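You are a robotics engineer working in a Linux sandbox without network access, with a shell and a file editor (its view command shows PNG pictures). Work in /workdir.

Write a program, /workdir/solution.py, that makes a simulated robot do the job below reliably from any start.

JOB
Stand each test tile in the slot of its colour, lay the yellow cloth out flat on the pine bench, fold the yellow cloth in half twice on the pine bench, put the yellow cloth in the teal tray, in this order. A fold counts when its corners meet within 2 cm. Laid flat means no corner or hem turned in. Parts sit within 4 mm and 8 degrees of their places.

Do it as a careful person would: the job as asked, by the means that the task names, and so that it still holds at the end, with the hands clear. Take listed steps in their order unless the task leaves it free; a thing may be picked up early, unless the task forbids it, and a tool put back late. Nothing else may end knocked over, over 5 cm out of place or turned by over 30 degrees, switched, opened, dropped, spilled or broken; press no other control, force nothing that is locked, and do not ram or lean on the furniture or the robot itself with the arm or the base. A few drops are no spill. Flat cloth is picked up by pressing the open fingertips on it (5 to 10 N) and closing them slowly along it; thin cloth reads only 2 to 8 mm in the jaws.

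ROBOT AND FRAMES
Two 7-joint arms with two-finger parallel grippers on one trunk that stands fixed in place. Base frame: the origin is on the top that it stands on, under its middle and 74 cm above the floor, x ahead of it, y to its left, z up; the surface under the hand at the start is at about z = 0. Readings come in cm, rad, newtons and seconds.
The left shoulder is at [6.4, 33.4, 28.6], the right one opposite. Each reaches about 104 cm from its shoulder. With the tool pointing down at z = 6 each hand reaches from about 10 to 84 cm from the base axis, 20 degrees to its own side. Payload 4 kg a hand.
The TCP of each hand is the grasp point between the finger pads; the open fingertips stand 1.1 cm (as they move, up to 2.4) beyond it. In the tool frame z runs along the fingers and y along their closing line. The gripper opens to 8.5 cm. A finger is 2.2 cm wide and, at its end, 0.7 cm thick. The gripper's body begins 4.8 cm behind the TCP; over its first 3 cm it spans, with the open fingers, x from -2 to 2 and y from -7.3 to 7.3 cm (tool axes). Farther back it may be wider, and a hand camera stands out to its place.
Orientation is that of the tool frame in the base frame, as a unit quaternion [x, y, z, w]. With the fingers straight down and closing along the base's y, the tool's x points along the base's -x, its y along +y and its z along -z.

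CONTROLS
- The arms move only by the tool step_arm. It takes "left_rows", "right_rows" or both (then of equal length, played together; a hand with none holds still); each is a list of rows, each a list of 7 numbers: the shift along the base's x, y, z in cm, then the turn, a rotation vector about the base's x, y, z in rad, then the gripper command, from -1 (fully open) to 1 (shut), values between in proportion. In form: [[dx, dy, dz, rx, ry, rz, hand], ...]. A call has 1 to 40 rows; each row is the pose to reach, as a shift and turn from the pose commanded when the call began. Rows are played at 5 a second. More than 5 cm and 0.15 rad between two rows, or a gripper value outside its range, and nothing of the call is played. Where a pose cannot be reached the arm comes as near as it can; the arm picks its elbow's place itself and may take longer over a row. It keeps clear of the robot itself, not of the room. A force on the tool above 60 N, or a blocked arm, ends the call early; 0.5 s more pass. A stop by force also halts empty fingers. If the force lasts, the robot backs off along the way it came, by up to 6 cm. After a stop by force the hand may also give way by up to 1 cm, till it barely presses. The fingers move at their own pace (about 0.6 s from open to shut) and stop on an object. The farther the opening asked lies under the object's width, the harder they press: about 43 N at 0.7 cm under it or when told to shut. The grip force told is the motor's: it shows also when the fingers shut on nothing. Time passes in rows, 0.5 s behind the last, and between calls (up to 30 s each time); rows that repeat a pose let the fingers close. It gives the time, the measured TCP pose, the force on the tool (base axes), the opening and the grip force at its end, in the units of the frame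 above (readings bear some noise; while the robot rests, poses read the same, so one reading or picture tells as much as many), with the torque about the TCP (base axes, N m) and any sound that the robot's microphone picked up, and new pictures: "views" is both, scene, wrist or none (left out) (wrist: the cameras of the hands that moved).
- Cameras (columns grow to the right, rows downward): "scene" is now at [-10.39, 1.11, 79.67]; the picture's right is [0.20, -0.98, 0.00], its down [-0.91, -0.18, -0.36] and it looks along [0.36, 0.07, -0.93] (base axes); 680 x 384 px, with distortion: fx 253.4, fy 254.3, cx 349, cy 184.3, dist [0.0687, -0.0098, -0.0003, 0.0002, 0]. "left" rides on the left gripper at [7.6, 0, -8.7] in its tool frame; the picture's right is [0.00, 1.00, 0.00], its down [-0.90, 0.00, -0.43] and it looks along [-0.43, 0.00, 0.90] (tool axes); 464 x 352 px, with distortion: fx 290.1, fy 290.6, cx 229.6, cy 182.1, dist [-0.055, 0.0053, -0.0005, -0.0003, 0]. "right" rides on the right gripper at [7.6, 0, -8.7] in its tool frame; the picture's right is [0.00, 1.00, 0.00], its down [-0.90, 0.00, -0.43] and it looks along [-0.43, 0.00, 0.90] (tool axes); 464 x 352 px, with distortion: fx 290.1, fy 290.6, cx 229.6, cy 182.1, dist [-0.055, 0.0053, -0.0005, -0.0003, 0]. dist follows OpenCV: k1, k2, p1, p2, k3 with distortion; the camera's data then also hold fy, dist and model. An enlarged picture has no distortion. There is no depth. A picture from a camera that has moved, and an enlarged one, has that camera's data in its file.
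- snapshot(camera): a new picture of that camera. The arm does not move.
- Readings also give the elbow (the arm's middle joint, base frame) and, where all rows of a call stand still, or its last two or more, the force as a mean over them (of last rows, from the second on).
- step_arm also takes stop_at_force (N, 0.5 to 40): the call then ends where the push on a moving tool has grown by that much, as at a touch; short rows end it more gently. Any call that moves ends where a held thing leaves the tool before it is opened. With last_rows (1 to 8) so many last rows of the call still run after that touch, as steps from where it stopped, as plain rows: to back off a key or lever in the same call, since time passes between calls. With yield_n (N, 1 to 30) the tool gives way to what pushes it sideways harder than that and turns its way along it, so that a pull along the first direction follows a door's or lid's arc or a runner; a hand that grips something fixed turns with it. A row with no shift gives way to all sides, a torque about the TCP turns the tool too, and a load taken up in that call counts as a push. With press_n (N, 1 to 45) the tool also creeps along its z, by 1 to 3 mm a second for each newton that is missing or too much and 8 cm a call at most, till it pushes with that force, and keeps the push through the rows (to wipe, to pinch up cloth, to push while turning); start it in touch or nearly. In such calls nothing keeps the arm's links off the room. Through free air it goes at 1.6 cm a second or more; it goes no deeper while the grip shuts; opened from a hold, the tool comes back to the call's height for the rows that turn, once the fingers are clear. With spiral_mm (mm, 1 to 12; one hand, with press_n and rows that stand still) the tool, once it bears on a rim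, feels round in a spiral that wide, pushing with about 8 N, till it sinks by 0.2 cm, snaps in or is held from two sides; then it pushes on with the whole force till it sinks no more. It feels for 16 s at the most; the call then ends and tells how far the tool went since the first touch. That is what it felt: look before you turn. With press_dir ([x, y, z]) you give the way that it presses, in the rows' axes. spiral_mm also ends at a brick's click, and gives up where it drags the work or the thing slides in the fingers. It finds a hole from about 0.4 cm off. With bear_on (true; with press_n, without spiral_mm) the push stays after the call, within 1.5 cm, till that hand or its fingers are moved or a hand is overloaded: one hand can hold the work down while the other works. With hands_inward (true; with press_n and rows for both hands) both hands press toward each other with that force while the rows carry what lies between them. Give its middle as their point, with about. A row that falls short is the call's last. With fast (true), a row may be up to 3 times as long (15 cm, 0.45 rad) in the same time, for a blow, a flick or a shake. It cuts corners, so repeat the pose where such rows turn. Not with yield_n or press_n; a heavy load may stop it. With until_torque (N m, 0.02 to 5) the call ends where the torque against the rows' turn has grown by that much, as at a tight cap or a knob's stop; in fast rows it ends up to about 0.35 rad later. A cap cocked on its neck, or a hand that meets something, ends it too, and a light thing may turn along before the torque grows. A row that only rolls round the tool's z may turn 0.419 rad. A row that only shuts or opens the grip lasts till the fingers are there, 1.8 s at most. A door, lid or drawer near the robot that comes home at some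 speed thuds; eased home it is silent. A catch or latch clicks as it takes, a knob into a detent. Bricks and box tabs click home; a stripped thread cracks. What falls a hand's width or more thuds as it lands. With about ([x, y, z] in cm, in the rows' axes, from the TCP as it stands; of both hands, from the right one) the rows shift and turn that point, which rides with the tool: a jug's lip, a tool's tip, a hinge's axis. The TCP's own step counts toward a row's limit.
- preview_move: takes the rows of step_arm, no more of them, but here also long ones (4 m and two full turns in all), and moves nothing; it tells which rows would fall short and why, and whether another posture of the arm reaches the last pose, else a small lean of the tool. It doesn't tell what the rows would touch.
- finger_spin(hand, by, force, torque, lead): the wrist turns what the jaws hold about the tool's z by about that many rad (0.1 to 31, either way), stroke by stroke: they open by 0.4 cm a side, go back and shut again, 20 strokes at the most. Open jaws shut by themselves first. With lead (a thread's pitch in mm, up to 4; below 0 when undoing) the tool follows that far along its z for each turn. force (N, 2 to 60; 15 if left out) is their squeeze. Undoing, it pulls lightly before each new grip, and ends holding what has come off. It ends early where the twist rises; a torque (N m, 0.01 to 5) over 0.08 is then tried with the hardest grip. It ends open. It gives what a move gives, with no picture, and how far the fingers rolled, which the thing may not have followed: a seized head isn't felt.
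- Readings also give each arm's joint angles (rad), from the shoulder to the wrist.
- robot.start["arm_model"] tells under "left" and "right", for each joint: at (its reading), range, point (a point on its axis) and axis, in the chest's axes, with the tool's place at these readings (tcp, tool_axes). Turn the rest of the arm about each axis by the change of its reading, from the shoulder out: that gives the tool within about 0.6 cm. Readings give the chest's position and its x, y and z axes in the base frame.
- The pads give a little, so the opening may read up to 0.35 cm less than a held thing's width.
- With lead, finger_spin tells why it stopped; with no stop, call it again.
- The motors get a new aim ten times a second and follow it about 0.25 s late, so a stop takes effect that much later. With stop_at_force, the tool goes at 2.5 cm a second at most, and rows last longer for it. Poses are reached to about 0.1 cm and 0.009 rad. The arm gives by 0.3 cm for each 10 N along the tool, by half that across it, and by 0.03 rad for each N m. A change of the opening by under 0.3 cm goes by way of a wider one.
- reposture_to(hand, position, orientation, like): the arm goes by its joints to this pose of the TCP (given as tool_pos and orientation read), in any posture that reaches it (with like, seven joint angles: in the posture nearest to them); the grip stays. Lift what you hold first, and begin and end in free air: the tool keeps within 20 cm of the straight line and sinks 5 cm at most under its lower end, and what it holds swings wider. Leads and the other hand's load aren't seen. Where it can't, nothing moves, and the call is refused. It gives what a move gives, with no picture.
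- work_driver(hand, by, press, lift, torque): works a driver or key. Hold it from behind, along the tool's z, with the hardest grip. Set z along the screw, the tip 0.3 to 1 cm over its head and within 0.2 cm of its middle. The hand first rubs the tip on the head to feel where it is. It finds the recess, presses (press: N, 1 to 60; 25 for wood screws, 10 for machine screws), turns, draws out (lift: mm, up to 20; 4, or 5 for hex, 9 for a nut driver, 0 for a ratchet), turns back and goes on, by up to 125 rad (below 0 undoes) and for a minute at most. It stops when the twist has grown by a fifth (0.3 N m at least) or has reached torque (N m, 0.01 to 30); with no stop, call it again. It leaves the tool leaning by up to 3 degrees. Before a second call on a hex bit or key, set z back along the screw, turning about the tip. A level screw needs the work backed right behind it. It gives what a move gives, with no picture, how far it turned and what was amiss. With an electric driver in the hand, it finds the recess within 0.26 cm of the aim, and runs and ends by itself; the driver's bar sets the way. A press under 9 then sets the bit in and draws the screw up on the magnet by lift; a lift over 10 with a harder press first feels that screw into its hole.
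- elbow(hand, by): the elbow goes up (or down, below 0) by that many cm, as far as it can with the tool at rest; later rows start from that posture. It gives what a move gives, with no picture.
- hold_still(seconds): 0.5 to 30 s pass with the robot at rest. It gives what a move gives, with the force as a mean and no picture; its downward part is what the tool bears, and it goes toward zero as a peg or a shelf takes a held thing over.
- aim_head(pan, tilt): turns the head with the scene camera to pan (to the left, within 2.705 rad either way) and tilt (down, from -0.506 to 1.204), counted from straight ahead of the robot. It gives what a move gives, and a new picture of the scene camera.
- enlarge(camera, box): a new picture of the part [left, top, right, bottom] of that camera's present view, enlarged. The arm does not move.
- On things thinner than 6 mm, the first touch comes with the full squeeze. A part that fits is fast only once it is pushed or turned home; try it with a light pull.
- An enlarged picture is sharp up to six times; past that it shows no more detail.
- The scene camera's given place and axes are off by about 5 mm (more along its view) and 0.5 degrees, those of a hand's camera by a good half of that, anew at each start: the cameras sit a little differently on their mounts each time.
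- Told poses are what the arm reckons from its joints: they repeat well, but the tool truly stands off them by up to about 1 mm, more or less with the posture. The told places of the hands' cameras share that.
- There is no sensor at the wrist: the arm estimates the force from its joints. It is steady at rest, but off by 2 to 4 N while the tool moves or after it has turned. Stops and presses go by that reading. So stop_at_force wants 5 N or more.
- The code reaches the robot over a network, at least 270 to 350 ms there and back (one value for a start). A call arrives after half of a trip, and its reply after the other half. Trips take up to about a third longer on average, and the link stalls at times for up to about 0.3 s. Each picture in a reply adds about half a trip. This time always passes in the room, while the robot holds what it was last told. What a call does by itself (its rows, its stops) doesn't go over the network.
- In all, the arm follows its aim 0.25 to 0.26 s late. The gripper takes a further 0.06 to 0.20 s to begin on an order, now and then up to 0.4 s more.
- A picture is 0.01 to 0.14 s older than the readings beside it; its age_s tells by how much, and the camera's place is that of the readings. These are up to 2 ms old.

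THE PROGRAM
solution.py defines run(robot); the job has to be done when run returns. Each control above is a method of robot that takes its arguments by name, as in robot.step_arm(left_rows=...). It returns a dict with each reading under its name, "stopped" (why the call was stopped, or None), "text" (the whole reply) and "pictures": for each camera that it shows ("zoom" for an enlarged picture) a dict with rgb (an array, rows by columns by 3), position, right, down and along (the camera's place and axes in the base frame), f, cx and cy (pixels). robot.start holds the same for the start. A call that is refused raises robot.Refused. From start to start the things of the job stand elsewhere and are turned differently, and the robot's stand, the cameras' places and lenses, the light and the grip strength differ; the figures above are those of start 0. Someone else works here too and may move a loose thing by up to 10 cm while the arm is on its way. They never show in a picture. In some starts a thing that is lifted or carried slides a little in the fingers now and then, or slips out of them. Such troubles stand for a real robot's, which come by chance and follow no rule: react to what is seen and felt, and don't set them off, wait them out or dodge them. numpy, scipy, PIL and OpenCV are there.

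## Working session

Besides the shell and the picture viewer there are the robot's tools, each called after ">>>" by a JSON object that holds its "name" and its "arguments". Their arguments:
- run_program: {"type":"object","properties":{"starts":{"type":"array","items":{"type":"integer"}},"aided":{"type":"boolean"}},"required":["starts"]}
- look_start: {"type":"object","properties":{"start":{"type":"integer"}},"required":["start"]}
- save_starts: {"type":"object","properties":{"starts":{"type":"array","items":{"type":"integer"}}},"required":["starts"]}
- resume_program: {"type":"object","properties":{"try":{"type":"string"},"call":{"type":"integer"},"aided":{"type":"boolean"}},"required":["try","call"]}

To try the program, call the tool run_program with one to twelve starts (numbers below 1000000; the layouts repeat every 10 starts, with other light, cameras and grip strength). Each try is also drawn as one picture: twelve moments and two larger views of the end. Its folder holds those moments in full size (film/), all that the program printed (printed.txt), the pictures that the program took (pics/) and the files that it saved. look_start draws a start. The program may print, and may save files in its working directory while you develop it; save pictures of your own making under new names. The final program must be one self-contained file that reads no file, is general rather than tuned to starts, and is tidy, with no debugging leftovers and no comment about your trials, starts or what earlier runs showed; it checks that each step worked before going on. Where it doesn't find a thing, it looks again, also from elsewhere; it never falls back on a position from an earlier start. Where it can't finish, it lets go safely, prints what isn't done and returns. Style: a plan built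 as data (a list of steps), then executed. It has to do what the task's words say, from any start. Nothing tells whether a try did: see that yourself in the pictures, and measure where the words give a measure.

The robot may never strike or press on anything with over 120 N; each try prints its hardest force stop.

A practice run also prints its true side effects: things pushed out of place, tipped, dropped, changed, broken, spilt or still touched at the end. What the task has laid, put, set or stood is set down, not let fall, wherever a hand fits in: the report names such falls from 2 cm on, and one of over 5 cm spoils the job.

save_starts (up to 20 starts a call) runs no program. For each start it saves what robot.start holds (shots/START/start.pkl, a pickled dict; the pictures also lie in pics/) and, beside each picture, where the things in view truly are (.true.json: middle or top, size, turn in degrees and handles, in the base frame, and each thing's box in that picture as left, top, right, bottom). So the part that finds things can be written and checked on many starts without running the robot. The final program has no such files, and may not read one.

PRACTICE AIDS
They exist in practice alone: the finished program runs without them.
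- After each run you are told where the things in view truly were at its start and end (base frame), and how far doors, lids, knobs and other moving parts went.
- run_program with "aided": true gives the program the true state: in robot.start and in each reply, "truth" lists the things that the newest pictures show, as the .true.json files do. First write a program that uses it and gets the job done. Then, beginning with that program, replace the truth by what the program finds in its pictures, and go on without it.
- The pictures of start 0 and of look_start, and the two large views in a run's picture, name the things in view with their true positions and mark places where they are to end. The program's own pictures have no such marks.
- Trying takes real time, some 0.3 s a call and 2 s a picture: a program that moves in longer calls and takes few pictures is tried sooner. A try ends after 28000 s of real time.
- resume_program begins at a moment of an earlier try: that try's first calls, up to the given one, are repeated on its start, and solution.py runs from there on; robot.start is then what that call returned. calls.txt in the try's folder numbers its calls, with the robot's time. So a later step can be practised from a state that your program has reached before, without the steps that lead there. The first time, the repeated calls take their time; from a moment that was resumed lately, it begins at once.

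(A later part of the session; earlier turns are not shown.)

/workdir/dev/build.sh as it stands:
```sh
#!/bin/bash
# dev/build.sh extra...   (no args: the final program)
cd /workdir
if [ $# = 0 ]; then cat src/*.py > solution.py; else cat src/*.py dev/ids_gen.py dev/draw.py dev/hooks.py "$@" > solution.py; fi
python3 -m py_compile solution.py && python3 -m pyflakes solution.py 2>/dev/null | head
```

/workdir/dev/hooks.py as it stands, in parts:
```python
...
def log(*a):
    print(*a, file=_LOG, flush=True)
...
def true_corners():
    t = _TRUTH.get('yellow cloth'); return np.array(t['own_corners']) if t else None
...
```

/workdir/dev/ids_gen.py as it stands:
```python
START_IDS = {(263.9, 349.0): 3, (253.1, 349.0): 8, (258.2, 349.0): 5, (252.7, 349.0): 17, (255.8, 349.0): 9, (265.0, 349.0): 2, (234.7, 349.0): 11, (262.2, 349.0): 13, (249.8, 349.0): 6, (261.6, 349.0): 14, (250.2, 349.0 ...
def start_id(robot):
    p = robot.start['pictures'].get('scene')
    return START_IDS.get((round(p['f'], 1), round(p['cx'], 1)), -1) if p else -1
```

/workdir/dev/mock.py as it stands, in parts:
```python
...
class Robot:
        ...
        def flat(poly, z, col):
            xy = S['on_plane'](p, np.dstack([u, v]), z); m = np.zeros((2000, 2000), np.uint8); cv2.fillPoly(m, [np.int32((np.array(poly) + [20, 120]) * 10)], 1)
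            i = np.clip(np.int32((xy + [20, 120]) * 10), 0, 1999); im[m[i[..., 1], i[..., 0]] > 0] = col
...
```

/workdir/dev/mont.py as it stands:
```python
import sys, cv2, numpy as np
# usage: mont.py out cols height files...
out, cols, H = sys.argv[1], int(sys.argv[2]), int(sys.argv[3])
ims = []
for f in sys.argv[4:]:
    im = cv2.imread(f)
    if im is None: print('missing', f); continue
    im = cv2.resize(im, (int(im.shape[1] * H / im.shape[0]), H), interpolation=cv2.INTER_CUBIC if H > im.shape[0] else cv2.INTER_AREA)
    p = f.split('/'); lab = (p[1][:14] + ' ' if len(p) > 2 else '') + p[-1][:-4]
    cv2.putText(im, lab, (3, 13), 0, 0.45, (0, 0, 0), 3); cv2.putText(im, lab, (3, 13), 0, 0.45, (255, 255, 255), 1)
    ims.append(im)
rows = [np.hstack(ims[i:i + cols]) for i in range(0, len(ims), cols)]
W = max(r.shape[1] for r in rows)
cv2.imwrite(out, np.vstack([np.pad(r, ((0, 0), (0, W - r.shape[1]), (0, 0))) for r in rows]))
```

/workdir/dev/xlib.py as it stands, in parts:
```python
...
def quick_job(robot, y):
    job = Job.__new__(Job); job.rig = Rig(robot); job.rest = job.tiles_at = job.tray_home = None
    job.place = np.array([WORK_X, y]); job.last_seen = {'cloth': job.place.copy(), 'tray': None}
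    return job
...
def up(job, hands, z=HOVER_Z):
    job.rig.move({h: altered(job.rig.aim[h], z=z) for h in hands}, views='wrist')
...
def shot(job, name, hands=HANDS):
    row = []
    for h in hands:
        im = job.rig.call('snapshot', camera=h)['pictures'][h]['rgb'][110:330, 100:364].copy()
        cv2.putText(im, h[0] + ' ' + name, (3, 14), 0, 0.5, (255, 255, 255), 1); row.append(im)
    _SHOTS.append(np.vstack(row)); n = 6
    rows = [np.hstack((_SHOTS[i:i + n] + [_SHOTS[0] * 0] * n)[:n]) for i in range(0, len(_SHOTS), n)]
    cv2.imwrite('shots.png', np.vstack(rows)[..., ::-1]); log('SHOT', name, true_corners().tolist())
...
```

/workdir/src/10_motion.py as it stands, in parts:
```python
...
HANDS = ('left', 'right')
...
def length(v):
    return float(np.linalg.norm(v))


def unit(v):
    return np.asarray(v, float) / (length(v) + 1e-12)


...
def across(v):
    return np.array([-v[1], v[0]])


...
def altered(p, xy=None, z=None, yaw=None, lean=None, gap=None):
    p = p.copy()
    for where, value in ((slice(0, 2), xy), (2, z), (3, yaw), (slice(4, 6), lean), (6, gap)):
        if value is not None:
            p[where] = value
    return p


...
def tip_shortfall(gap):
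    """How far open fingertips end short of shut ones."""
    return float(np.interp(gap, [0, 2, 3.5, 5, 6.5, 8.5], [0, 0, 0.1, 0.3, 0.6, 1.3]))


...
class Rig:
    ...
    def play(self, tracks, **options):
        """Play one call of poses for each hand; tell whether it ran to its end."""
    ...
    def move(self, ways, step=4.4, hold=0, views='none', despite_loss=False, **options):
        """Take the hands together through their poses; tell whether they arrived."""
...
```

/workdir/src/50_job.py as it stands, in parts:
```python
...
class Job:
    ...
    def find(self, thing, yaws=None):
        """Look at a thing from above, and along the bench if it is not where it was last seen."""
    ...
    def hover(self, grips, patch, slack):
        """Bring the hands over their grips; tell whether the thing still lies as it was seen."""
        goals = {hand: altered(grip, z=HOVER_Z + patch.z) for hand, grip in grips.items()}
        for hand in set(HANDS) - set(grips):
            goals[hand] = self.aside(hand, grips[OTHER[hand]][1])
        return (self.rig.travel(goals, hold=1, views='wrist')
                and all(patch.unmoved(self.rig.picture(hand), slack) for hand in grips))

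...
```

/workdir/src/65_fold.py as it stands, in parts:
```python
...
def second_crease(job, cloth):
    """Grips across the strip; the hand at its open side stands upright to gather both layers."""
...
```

```bash
cd /workdir
grep -A40 "RES fold2" runs/030_start10/log.txt | grep -v -E "^ +File|^    [a-z~]|Traceback|preview" | cut -c1-215 | tail -22; python3 dev/mont.py tmp/m.png 4 280 runs/030_start10/film/{09,10,11}*.png $(ls runs/030_start10/pics/*right.png | tail -5)
```

```text
#90 300.8 stow/hover l[34.04, -9.92, 8.16, 4.72, 0.1, 0.31] g4.44 F0 r[34.12, -20.89, 8.34, 1.57, 0.1, -0.05] g4.56 F-0  
#91 303.0 stow/pinch l[33.95, -10.09, 0.88, 4.71, 0.1, 0.3] g4.35 F3 r[34.96, -20.94, 1.38, 1.56, 0.07, -0.06] g5.19 F15 [[22.4, -21.2, 0.1], [23.3, -21.7, 0.5], [21.2, -22.7, 0.1], [20.1, -20.3, 0.6]] 
      moved teal tray [46.8, -16.1, 1.3] -> [46.2, -17.0, 1.3] 81.0 0
#92 305.1 pinch/let_go l[34.14, -9.99, 10.05, 4.71, 0.1, 0.3] g4.44 F-1 r[34.08, -21.01, 9.28, 1.57, 0.1, -0.06] g4.56 F-1  
#93 308.5 find/look l[42.99, 15.94, 21.98, 4.3, 0.0, 0.0] g4.05 F-0 r[45.99, -9.93, 41.06, 1.57, 0.01, 0.3] g8.53 F1 [[22.4, -21.2, 0.1], [23.3, -21.6, 0.5], [21.2, -22.7, 0.1], [20.1, -20.3, 0.6]] 
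== tray [ 46.21 -17.1 ] -9.1 [18.8 18.8] [46.2, -17.0, 1.3] 81.0
#94 311.2 find/look l[43.0, 16.12, 21.94, 4.3, -0.0, -0.0] g4.05 F-0 r[34.01, -9.94, 41.19, 1.57, -0.0, 0.3] g8.53 F-0 [[22.4, -21.2, 0.1], [23.3, -21.6, 0.5], [21.2, -22.7, 0.1], [20.1, -20.3, 0.6]] 
== cloth 15 t 311.2 [ 27.7 -15.7] [15.  14.8] misfit [2.  1.4] open 0.27 sides [1.1, 2.4, 2.7, 2.5] diag 1.9 3.5 z [0.1, 0.5, 0.1, 0.6]
#95 314.8 stow/hover l[34.2, -10.05, 8.23, 4.72, 0.1, 0.3] g4.44 F1 r[34.26, -21.05, 8.21, 1.58, 0.1, -0.04] g4.48 F0  
      moved teal tray [46.2, -17.0, 1.3] -> [46.4, -17.2, 1.3] 81.0 0
#96 317.0 stow/pinch l[34.15, -10.04, 0.85, 4.72, 0.1, 0.3] g4.44 F1 r[34.35, -20.98, 0.68, 1.57, 0.1, -0.05] g4.48 F0 [[22.4, -21.2, 0.1], [23.3, -21.6, 0.5], [21.2, -22.7, 0.1], [20.1, -20.3, 0.6]] 
      moved teal tray [46.4, -17.2, 1.3] -> [42.6, -16.9, 1.2] 82.0 0
#97 320.6 stow/pinch l[32.13, -10.3, 0.37, 4.72, 0.09, 0.3] g0.36 F6 r[32.45, -21.13, 0.5, 1.56, 0.08, -0.05] g0.71 F6 [[21.8, -20.8, 0.1], [22.3, -21.0, 0.2], [21.0, -22.6, 0.1], [19.6, -19.7, 0.7]] 
      moved teal tray [42.6, -16.9, 1.2] -> [42.2, -16.7, 2.2] 83.0 6
#98 322.4 stow/pinch l[31.72, -10.29, 2.2, 4.72, 0.1, 0.3] g0.32 F0 r[32.18, -21.17, 2.36, 1.56, 0.09, -0.05] g0.64 F-4 [[21.4, -20.9, 0.1], [22.0, -21.2, 0.2], [20.7, -22.9, 0.1], [19.3, -19.9, 0.7]] 
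      moved teal tray [42.2, -16.7, 2.2] -> [62.2, -20.8, 1.2] 74.0 7
#99 327.9 draw_into_tray/carry l[52.97, -12.77, 1.51, 4.56, 0.15, 0.27] g0.32 F0 r[51.55, -23.55, 1.62, 1.4, 0.09, -0.06] g0.69 F-2 [[40.3, -21.4, 0.1], [40.7, -21.8, 0.3], [39.7, -23.2, 0.1], [38.5, -20.1, 0.8]] 
      moved teal tray [62.2, -20.8, 1.2] -> [61.3, -21.9, -1.3] 71.0 49
#100 330.7 stow/draw_into_tray l[55.21, -12.95, 8.17, 4.56, 0.14, 0.27] g2.44 F-0 r[53.48, -23.72, 8.05, 1.41, 0.08, -0.06] g2.44 F-1  
#101 334.9 find/look l[43.03, 14.83, 22.0, 4.27, -0.0, 0.0] g4.05 F-0 r[45.96, -11.04, 41.19, 1.57, 0.0, 0.3] g8.48 F-0 [[40.3, -21.4, 0.1], [40.7, -21.8, 0.2], [39.9, -23.3, 0.1], [38.5, -20.1, 0.8]] 
== cloth 16 t 334.9 [ 46.6 -17.3] [14.8 15.1] misfit [2.1 1.5] open 0.27 sides [0.6, 1.7, 3.6, 2.3] diag 1.9 2.8 z [0.1, 0.2, 0.1, 0.8]
RES stow 0.9 8 spread 3.6 [[0.4, 0.2, 0.1], [0.9, -0.2, 0.2], [0.0, -1.7, 0.1], [-1.4, 1.5, 0.8]]
```

View /workdir/tmp/m.png

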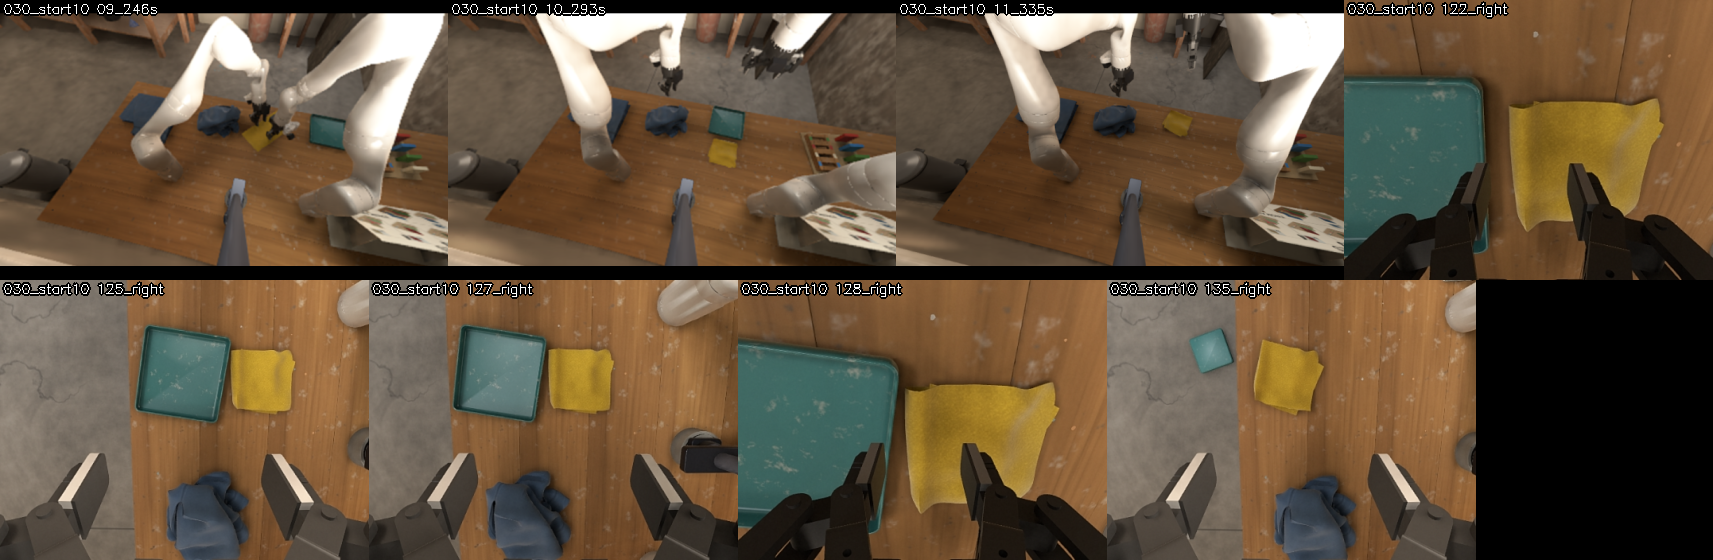

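```bash
cd /workdir; cat > dev/f2.py <<'E'
import re,sys,numpy as np
for f in sys.argv[1:]:
    L=open(f+'/log.txt').read().split('\n')
    a=[i for i,l in enumerate(L) if l.startswith('RES fold1')]; b=[i for i,l in enumerate(L) if l.startswith('RES fold2')]
    for i,j in zip(a,b):
        print('##',f[5:],L[j][4:40]); c0=None
        for l in L[i:j]:
            m=re.search(r'(\[\[.*\]\])',l); hs=re.findall(r'([lr])\[(.*?)\] g(\S+) F(\S+)',l)
            if not(m and l.startswith('#')): continue
            c=np.array(eval(m.group(1))); w=l.split()[2].split('/')[-1]
            if w=='look': continue
            P=np.array([eval(h[1]) for h in hs]); side=P[0,:2]-P[1,:2]; side/=np.linalg.norm(side); ax=np.array([side[1],-side[0]])
            loc=np.c_[(c[:,:2]-P[1,:2])@ax,(c[:,:2]-P[1,:2])@side,c[:,2]].round(1)
            print('  ',w[:5],'/'.join(h[2] for h in hs),'z%.1f'%P[1,2],'F'+'/'.join(h[3] for h in hs),str(loc.tolist()).replace(' ',''),'STOP' if 'STOP' in l else '')
E
python3 dev/f2.py runs/030_start{0,2,3,7,9,10}; python3 dev/mont.py tmp/m.png 6 260 $(for s in 0 2 3 7 9 10; do n=$(grep -B3 "RES fold2" runs/030_start$s/log.txt | grep -oP "== cloth \K\d+"); printf "runs/030_start$s/c%02d.png " $n; done)
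```

```text
## 030_start0 fold2 5 14 0 spread 7.5 [[1.8, -3.8,
   pinch 4.99/4.97 z0.2 F0/-1 [[13.2,-1.7,0.9],[-13.4,-1.8,0.2],[-13.5,-1.6,0.1],[12.4,0.5,0.1]] 
   pinch 0.19/0.19 z0.2 F17/14 [[10.5,-2.3,0.4],[-10.4,-3.2,0.2],[-10.4,-3.4,0.1],[10.0,-0.4,0.1]] 
   pinch 0.19/0.19 z1.7 F-0/-1 [[10.8,-2.3,0.4],[-11.1,-2.2,0.2],[-11.0,-2.6,0.1],[10.3,-0.5,0.1]] 
   carry 0.19/0.19 z14.9 F0/0 [[0.1,-1.9,3.2],[-1.8,-1.4,3.3],[2.7,4.5,0.1],[1.4,4.1,0.6]] 
   carry 0.24/0.19 z1.0 F1/2 [[-8.2,-2.4,2.0],[-10.9,-1.0,0.1],[-10.5,4.7,0.1],[-11.0,3.7,1.2]] 
   relea 4.51/4.56 z6.0 F-1/-2 [[-11.3,-2.5,1.4],[-14.1,-0.9,0.1],[-13.2,4.5,0.1],[-13.7,3.6,1.1]] 
## 030_start2 fold2 4.5 20 0 spread 1.4 [[0.7, -0.
   pinch 4.48/4.56 z0.2 F2/1 [[13.4,-2.0,0.2],[13.6,-1.4,0.1],[-13.4,-1.2,0.1],[-13.6,-1.6,0.4]] 
   pinch 0.27/0.27 z0.2 F21/20 [[11.4,-2.6,0.1],[11.7,-2.2,0.1],[-11.5,-1.7,0.1],[-11.5,-1.8,0.4]] 
   pinch 0.23/0.27 z1.4 F-0/-0 [[11.2,-2.5,0.1],[11.5,-2.1,0.1],[-11.5,-1.6,0.1],[-11.5,-1.8,0.5]] 
   carry 0.23/0.27 z15.1 F0/-0 [[0.8,-1.9,3.5],[0.4,-1.6,3.0],[-1.5,-1.4,3.4],[-2.6,-1.8,4.0]] 
   carry 0.27/0.30 z1.1 F6/4 [[-10.8,-1.6,0.1],[-11.2,-1.3,0.3],[-11.8,-1.4,0.4],[-11.9,-1.6,0.8]] 
   relea 4.56/4.48 z6.0 F1/-0 [[-13.6,-1.5,0.1],[-14.0,-1.2,0.3],[-14.7,-1.3,0.3],[-14.9,-1.3,0.6]] 
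## 030_start3 fold2 5 14 0 spread 11.2 [[2.8, -5.4
   pinch 5.02/5.02 z0.1 F-2/-1 [[13.0,-2.3,0.6],[-13.5,-1.5,0.2],[-13.9,-1.2,0.3],[13.4,-2.0,0.1]] 
   pinch 0.49/0.33 z0.2 F14/14 [[9.8,-3.1,0.4],[-11.0,-1.6,0.5],[-11.4,-1.8,0.2],[10.9,-2.5,0.1]] 
   pinch 0.33/0.23 z1.6 F-4/-4 [[9.3,-4.0,0.2],[-11.3,-0.9,0.4],[-11.5,-1.1,0.1],[11.4,-2.6,0.1]] 
   carry 0.33/0.23 z14.8 F-3/-3 [[0.1,-4.1,5.5],[-1.4,-1.4,3.3],[-2.5,2.9,0.1],[3.1,6.1,0.1]] 
   carry 0.36/0.23 z1.0 F0/-3 [[-7.9,-4.2,0.2],[-11.5,-0.4,0.1],[-14.4,2.7,0.1],[-8.4,6.9,0.1]] 
   relea 4.52/4.49 z6.0 F-2/-4 [[-10.5,-4.4,0.1],[-14.4,-0.6,0.1],[-17.1,2.3,0.2],[-11.0,6.8,0.1]] 
## 030_start7 fold2 5 14 0.4 spread 10.3 [[-3.2, 1
   pinch 5.00/5.04 z0.1 F4/3 [[-12.9,-1.8,0.1],[13.4,1.1,0.1],[13.5,-2.4,0.1],[-12.4,-2.6,0.1]] 
   pinch 0.32/0.24 z0.2 F15/14 [[-10.6,-2.2,0.1],[11.2,1.2,0.1],[11.7,-2.3,0.1],[-10.1,-2.4,0.2]] 
   pinch 0.32/0.24 z1.9 F3/1 [[-10.6,-2.5,0.1],[11.4,1.4,0.1],[11.6,-2.2,0.1],[-9.9,-2.8,0.2]] 
   carry 0.28/0.24 z14.8 F3/1 [[0.6,7.2,0.1],[2.4,6.7,0.1],[1.7,-2.3,3.4],[-0.8,-2.6,5.2]] 
   carry 0.36/0.24 z1.0 F3/3 [[-14.3,2.3,0.1],[-11.0,7.1,0.3],[-9.7,-1.7,0.1],[-9.7,-2.9,0.1]] 
   relea 4.48/4.48 z6.0 F2/0 [[-17.0,2.3,0.1],[-13.5,7.2,0.1],[-12.3,-1.7,0.1],[-12.3,-3.0,0.1]] 
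## 030_start9 fold2 5 14 0 spread 8.7 [[-3.3, -0.8
   pinch 5.08/5.00 z0.2 F1/0 [[-14.3,-1.4,0.3],[12.9,-1.7,0.8],[12.9,-2.3,1.1],[-14.0,-2.3,0.3]] 
   pinch 0.32/0.23 z0.2 F15/14 [[-11.0,-2.4,0.3],[11.3,-1.1,0.8],[11.2,-1.4,1.0],[-10.5,-2.8,0.3]] 
   pinch 0.17/0.23 z1.8 F-0/-2 [[-11.3,-2.1,0.3],[10.9,-2.2,0.8],[10.6,-2.8,0.8],[-10.8,-2.4,0.4]] 
   carry 0.17/0.23 z14.8 F0/0 [[-1.8,-2.7,3.3],[2.0,0.0,3.2],[2.0,-3.6,6.5],[-1.7,-1.7,4.7]] 
   carry 0.17/0.23 z1.0 F3/1 [[-11.6,-2.7,0.3],[-6.8,0.5,0.1],[-3.8,-3.6,0.2],[-11.7,-1.7,0.4]] 
   relea 4.47/4.47 z5.9 F-1/-1 [[-14.6,-2.0,0.2],[-9.4,1.0,0.1],[-6.3,-3.1,0.1],[-14.8,-1.1,0.5]] 
## 030_start10 fold2 5 14 0.4 spread 3.5 [[0.6, 0.2
   pinch 4.96/4.96 z0.3 F2/-0 [[13.0,-1.7,0.1],[13.9,-1.7,0.1],[-13.1,-2.2,0.3],[-13.5,-1.2,0.6]] 
   pinch 0.36/0.43 z0.2 F14/14 [[11.2,-1.9,0.1],[11.9,-1.8,0.1],[-11.2,-2.4,0.3],[-11.7,-1.6,0.4]] 
   pinch 0.32/0.32 z1.8 F-1/-2 [[11.3,-2.0,0.1],[11.8,-1.9,0.1],[-11.5,-2.0,0.4],[-12.0,-1.3,0.6]] 
   carry 0.32/0.32 z14.8 F1/-0 [[1.2,-1.5,2.8],[1.0,-2.4,3.3],[-1.6,-2.8,3.7],[-2.2,-0.5,2.1]] 
   carry 0.32/0.32 z1.1 F1/1 [[-9.8,-0.8,0.1],[-9.1,-1.2,0.5],[-11.0,-2.2,0.1],[-12.2,0.0,0.6]] 
   relea 4.48/4.44 z6.1 F-1/-1 [[-12.5,-0.7,0.1],[-11.6,-1.1,0.5],[-13.7,-2.2,0.1],[-14.8,0.2,0.6]] 
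```

View /workdir/tmp/m.png

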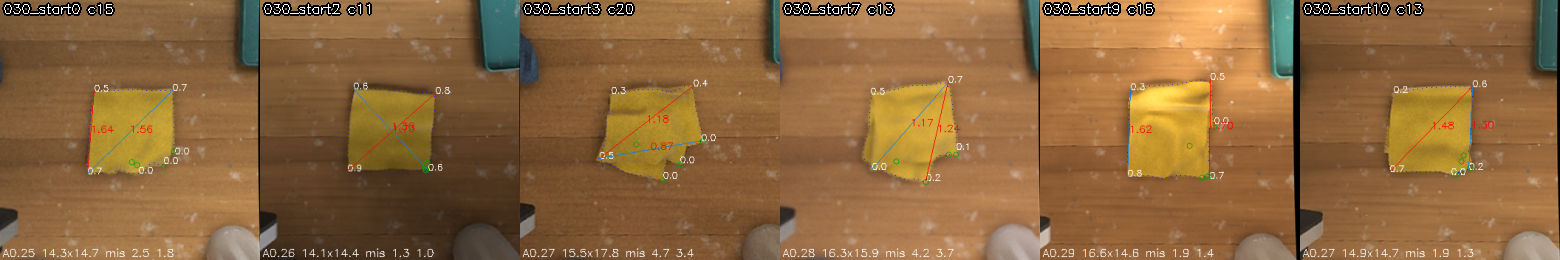

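```bash
cd /workdir
grep -A3 "RES fold1" runs/030_start2/log.txt | cut -c1-150; grep -B3 "RES fold1" runs/030_start2/log.txt | cut -c1-60; grep "^place" runs/030_start2/log.txt
cat >> dev/xlib.py <<'E'
def local(grips):
    P = np.array([grips[h][:2] for h in HANDS]); side = unit(P[0] - P[1]); c = true_corners()
    return np.c_[(c[:, :2] - P[1]) @ -across(side), (c[:, :2] - P[1]) @ side, c[:, 2]].round(1).tolist()
def open_pressed(job, gap, force=12):
    rig = job.rig
    rig.move({h: altered(rig.aim[h], z=0.5 + length(rig.aim[h][4:6])) for h in HANDS}, step=1.5, despite_loss=True)
    rig.play({h: [altered(rig.aim[h], gap=gap * s) for s in np.r_[np.zeros(5), np.linspace(0, 1, 8)[1:]]] for h in HANDS}, press_n=force)
    up(job, HANDS)
E
cat > dev/x2.py <<'E'
def run(robot):
    global FOLD2_GAP
    job = quick_job(robot, -12); rig = job.rig; job.tray_home = np.array([45.5, -18])
    for gap, force, steps in ((5, 14, 5), (5, 7, 10), (6.5, 22, 12), (4, 22, 8)):
        FOLD2_GAP = gap
        cloth = job.find('cloth'); grips = second_crease(job, cloth)[0]
        job.hover(grips, cloth, 1.0); print(gap, force, steps, local(grips))
        low = {hand: altered(p, z=p[2] + 0.5 - tip_shortfall(p[6]) + length(p[4:6])) for hand, p in grips.items()}
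        rig.move(low, step=2.5)
        shares = np.r_[np.ones(5), np.linspace(1, 0, steps + 1)]; cut = 5 + int(steps * 0.62)
        rig.play({hand: [altered(p, gap=p[6] * share) for share in shares[:cut + 1]] for hand, p in low.items()}, press_n=force, bear_on=True); shot(job, 'part', ['right'])
        rig.play({hand: [altered(p, gap=gap * share) for share in np.r_[[shares[cut]] * 3, shares[cut + 1:], 0]] for hand, p in rig.aim.items()}, press_n=force); shot(job, 'shut', ['right'])
        print('  shut', [rig.gap(h) for h in HANDS], local(grips))
        rig.move({hand: [altered(rig.aim[hand], z=rig.aim[hand][2] + rise, gap=0) for rise in (0.05, 0.1, 0.15, 0.8, 2.2, 4)] for hand in grips}); shot(job, 'up', ['right'])
        print('  up  ', [rig.gap(h) for h in HANDS], local(grips))
        open_pressed(job, gap + 2)
E
dev/build.sh dev/xlib.py dev/x2.py
```

```text
RES fold1 open 0.51 sides [0.6, 27.0, 0.5, 27.0] diag 26.9 27.2 z [0.2, 0.1, 0.1, 0.4]
      moved folded blue shorts [34.7, 59.8, 0.8] -> [33.9, 59.5, 2.4] 91.0 0
      moved folded blue shorts [33.9, 59.5, 2.4] -> [34.7, 59.8, 0.8] 89.0 0
#70 204.3 find/look l[43.02, 22.25, 21.99, 2.44, -0.0, -0.0] g4.03 F1 r[36.29, -5.47, 41.07, 2.36, -0.21, 0.21] g8.51 F-0 [[46.5, -23.5, 0.2], [47.0, 
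      moved folded blue shorts [33.9, 59.5, 2.4] -> [34.7, 5
#69 202.1 find/look l[43.03, 22.58, 21.98, 2.44, -0.0, 0.0] 
== cloth 9 t 202.1 [40.4 -9.8] [28.  14.4] misfit [1.1 0.8] 
RES fold1 open 0.51 sides [0.6, 27.0, 0.5, 27.0] diag 26.9 2
place [ 41.        -13.3938975]
```

>>> {"name": "resume_program", "arguments": {"try": "030_start2", "call": 70, "aided": true}}

```text
start 2: the program ran to its end; ended at 393 s after 48 calls; force stops 0; side effects: none; picture: runs/031_start2/film.png
truly, at the start (base frame, cm): curing rest middle [41.4, -61.9, 2.3], turned 82.0 degrees; green test tile middle [36.8, -74.4, 3.9], turned 82.0 degrees; red test tile middle [47.9, -76.0, 3.9], turned 82.0 degrees; cream test tile middle [31.2, -73.6, 3.9], turned 82.0 degrees; blue test tile middle [42.3, -75.2, 3.9], turned 82.0 degrees; yellow cloth middle [23.9, -14.1, 1.7], its own corners [[25.1, -12.3, 1.4], [36.4, -14.5, 0.9], [19.9, -20.1, 0.1], [12.4, -9.5, 0.1]], 28% lying open; pine bench top [17.0, -24.2, 0.0], turned -90.0 degrees; linen tray top [45.5, -18.0, 0.4], turned 90.0 degrees; curing leaflet middle [10.6, -63.7, 13.3], turned 100.0 degrees; teal tray middle [45.5, -18.0, 1.3], turned 90.0 degrees; blue work shorts middle [40.1, 16.9, 3.4], its own corners (two of the hem, then the upper outer ends) [[44.7, 15.9, 0.1], [43.8, 28.8, 0.1], [33.4, 28.7, 0.6], [30.8, 13.9, 0.2]], the middle of its top edge [38.1, 24.5, 0.1], 18% lying open; curing board middle [40.5, -67.9, 0.5], turned 82.0 degrees
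truly, at the end (base frame, cm): green test tile middle [36.8, -74.4, 3.9], turned 82.0 degrees; cream test tile middle [31.2, -73.6, 3.9], turned 82.0 degrees; blue test tile middle [42.3, -75.2, 3.9], turned 82.0 degrees; yellow cloth middle [40.6, -10.7, 0.2], its own corners [[47.0, -24.0, 0.1], [47.3, -24.0, 0.1], [26.4, -7.1, 0.1], [26.3, -6.6, 0.4]], 50% lying open; pine bench top [17.0, -24.2, 0.0], turned -90.0 degrees; linen tray top [46.3, -42.1, 0.4], turned 95.0 degrees; blue work shorts middle [40.1, 16.9, 3.4], its own corners (two of the hem, then the upper outer ends) [[44.7, 15.9, 0.1], [43.8, 28.8, 0.1], [33.4, 28.8, 0.6], [30.8, 13.9, 0.2]], the middle of its top edge [38.1, 24.5, 0.1], 18% lying open; teal tray middle [46.3, -42.1, 1.3], turned 95.0 degrees
5 14 5 [[13.3, -1.8, 0.2], [13.4, -1.2, 0.1], [-13.6, -0.9, 0.1], [-13.7, -1.3, 0.4]]
  shut [0.42, 0.42] [[11.4, -2.3, 0.1], [11.7, -1.8, 0.1], [-11.6, -0.9, 0.1], [-11.7, -0.8, 0.5]]
  up   [0.3, 0.34] [[10.7, -2.3, 0.1], [11.2, -1.7, 0.1], [-10.9, -1.6, 0.1], [-11.0, -1.5, 0.5]]
5 7 10 [[13.2, -1.8, 0.1], [13.4, -1.5, 0.1], [-13.0, -1.5, 0.1], [-13.3, -1.3, 0.4]]
  shut [0.34, 0.53] [[11.5, -2.0, 0.1], [11.8, -1.6, 0.1], [-11.4, -1.2, 0.1], [-11.8, -1.0, 0.4]]
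  up   [0.34, 0.53] [[10.4, -2.0, 0.1], [10.6, -1.7, 0.1], [-10.1, -1.5, 0.1], [-10.3, -1.3, 0.5]]
6.5 22 12 [[13.3, -2.0, 0.1], [13.5, -1.7, 0.1], [-13.1, -1.6, 0.1], [-13.5, -1.3, 0.5]]
  shut [8.82, 8.82] [[10.4, -2.3, 0.3], [10.5, -2.1, 0.1], [-10.2, -1.2, 0.1], [-10.7, -0.7, 0.5]]
  up   [0.99, 0.42] [[9.5, -2.6, 0.2], [9.6, -2.4, 0.1], [-10.0, -0.8, 0.1], [-10.3, -0.3, 0.4]]
4 22 8 [[13.0, -1.9, 0.1], [13.3, -1.6, 0.1], [-13.3, -1.5, 0.1], [-13.8, -1.2, 0.5]]
  shut [0.3, 0.49] [[11.4, -2.3, 0.1], [11.7, -2.0, 0.1], [-11.6, -0.7, 0.1], [-11.9, -0.3, 0.5]]
  up   [0.27, 0.46] [[10.8, -2.2, 0.1], [11.1, -1.9, 0.1], [-10.7, -2.1, 0.1], [-11.0, -1.7, 0.5]]
```

View /workdir/runs/031_start2/shots.png

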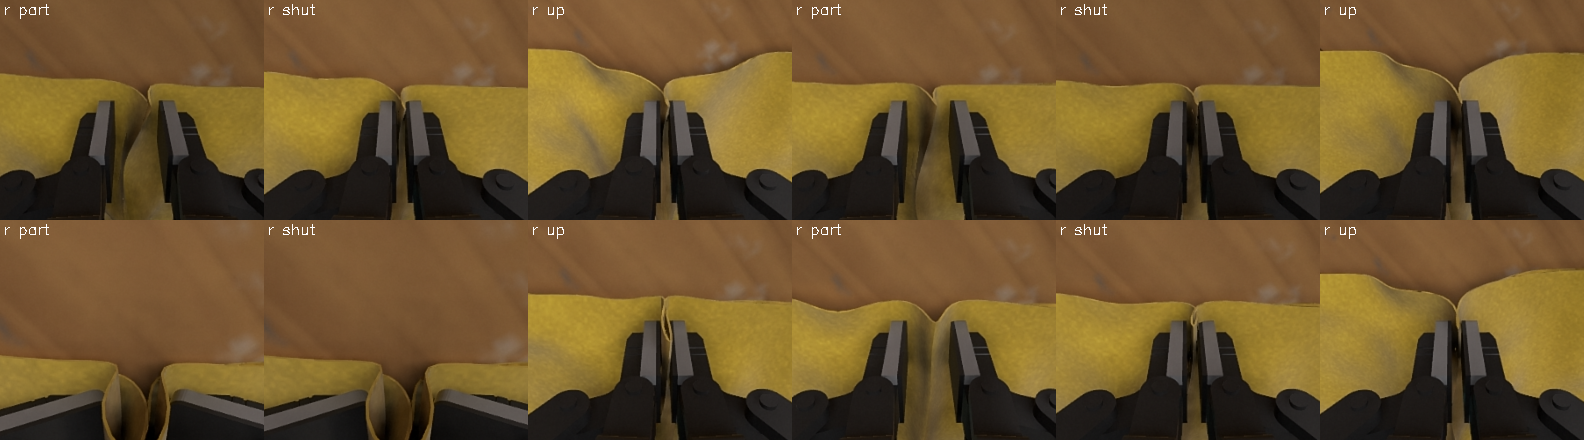

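```bash
cd /workdir
for s in 1 4 8 11; do grep -A14 "RES flat" runs/030_start$s/log.txt | grep -E "^#|TEXT|POST" | grep -E "hover|carry|TEXT|POST" | sed -E 's/\[\[.*\]\]//' | cut -c1-230 | head -4; done; grep -h POST runs/030_start*/log.txt | wc -l;  grep -h POST runs/030_start*/log.txt | awk 'NR%6==0' | head -20
```

```text
      POST right [-1.3, -0.7, -0.7, 1.6, -0.4, 1.8, -0.3] [-2.0, -5.0, 59.0]
#103 308.0 fold/hover l[34.9, -16.81, 8.16, 1.6, -0.0, -0.0] g4.43 F3 r[35.47, -41.11, 8.2, 1.6, 0.0, 0.0] g4.46 F-0  
      POST right [-2.5, -0.8, -1.7, 2.2, -0.9, 1.0, -0.2] [30.0, -15.0, 58.0]
      POST right [-2.7, -0.9, -2.0, 2.3, -1.2, 0.9, 0.0] [36.0, -17.0, 54.0]
#90 273.8 fold/hover l[36.74, -11.48, 18.14, 1.96, 0.0, 0.0] g4.44 F-2 r[35.25, -39.78, 21.01, 1.74, -0.03, 0.03] g5.20 F2  
      TEXT ['left hand out of reach, approached as far as the arm can: row 11 (row 11: the arm would meet the other arm; short by 1.9 cm and 0.087 rad)'] 
#92 281.4 fold/hover l[34.9, -18.33, 8.14, 1.62, 0.0, 0.0] g4.44 F-2 r[36.05, -42.44, 8.24, 1.62, 0.01, 0.0] g4.52 F0  
      POST right [-2.6, -0.8, -1.8, 2.2, -0.9, 1.0, -0.2] [30.0, -17.0, 59.0]
#99 295.4 fold/hover l[38.82, -15.9, 17.29, 1.65, -0.0, -0.0] g4.48 F0 r[37.84, -41.45, 17.02, 1.55, 0.0, -0.01] g4.48 F0  
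      POST right [-2.4, -0.7, -1.5, 2.0, -0.7, 1.3, -0.4] [26.0, -14.0, 60.0]
      TEXT ['left hand out of reach, approached as far as the arm can: row 13 (row 13: the arm would meet the other arm; short by 1.9 cm and 0.105 rad)'] 
#101 302.0 fold/hover l[38.48, -17.67, 8.18, 1.55, 0.0, 0.0] g4.48 F0 r[37.97, -41.52, 8.26, 1.55, 0.0, 0.01] g4.48 F0  
#176 477.1 fold/hover l[37.5, -18.24, 17.09, 1.65, 0.0, 0.0] g4.46 F-2 r[37.97, -43.45, 17.08, 1.6, -0.0, 0.0] g4.54 F1  
      POST right [-2.5, -0.7, -1.6, 2.0, -0.7, 1.2, -0.3] [26.0, -16.0, 61.0]
      TEXT ['left hand out of reach, approached as far as the arm can: row 13 (row 13: the arm would meet the other arm; short by 1.0 cm and 0.052 rad)'] 
#178 484.3 fold/hover l[37.32, -19.26, 8.23, 1.6, -0.0, 0.0] g4.54 F-2 r[37.94, -43.54, 8.21, 1.6, 0.01, 0.0] g4.46 F1  
406
      POST right [-0.3, -0.4, -0.8, 1.7, -0.1, 1.5, -0.5] [-9.0, -29.0, 68.0]
      POST right [0.7, -0.2, -0.2, 1.7, 0.2, 1.5, -0.9] [-0.0, -39.0, 70.0]
      POST right [-1.3, -0.8, -0.7, 1.7, -0.5, 1.8, -0.2] [-1.0, -4.0, 58.0]
      POST right [-2.7, -0.9, -2.3, 1.8, -0.9, 0.9, 0.8] [36.0, -19.0, 54.0]
      POST right [-1.3, -0.6, -1.0, 1.6, -0.4, 1.6, -0.5] [-0.0, -10.0, 63.0]
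      POST right [-2.6, -0.5, -2.0, 1.9, -0.6, 1.1, 0.0] [25.0, -21.0, 64.0]
      POST right [-1.1, 0.3, -2.4, 1.7, 0.5, 1.6, -1.3] [10.0, -44.0, 69.0]
      POST right [-2.0, -0.6, -2.6, 2.5, -0.3, 0.6, 0.6] [14.0, -10.0, 63.0]
      POST right [-2.7, -0.6, -1.7, 2.3, -0.7, 1.0, 0.9] [28.0, -21.0, 62.0]
      POST left [1.1, 0.8, 0.3, 0.7, 0.1, 1.4, 0.3] [20.0, 7.0, 59.0]
      POST right [-2.5, -0.7, -2.3, 2.2, -0.9, 0.6, 1.7] [27.0, -15.0, 61.0]
      POST left [1.2, 0.8, 0.5, 0.8, 0.0, 1.3, -0.4] [18.0, 7.0, 59.0]
      POST right [-3.0, -0.8, -2.1, 2.4, -0.9, 0.8, 1.5] [36.0, -26.0, 57.0]
      POST right [-2.5, -0.8, -2.2, 2.2, -1.1, 0.7, 1.4] [29.0, -13.0, 58.0]
      POST right [-2.7, -1.0, -2.2, 1.8, -1.0, 1.0, 1.0] [37.0, -18.0, 53.0]
      POST right [-3.0, -0.8, -2.2, 2.4, -1.0, 0.7, 1.6] [35.0, -28.0, 58.0]
      POST right [-2.9, -1.0, -1.5, 2.3, -0.9, 1.6, 0.5] [41.0, -24.0, 50.0]
      POST right [-2.8, -0.7, -2.3, 2.4, -0.7, 0.7, 1.2] [30.0, -23.0, 61.0]
      POST right [-2.9, -0.7, -1.9, 2.3, -0.5, 1.0, 1.4] [33.0, -25.0, 60.0]
      POST right [-2.6, -0.8, -1.8, 2.1, -0.9, 1.0, -0.2] [32.0, -18.0, 58.0]
```

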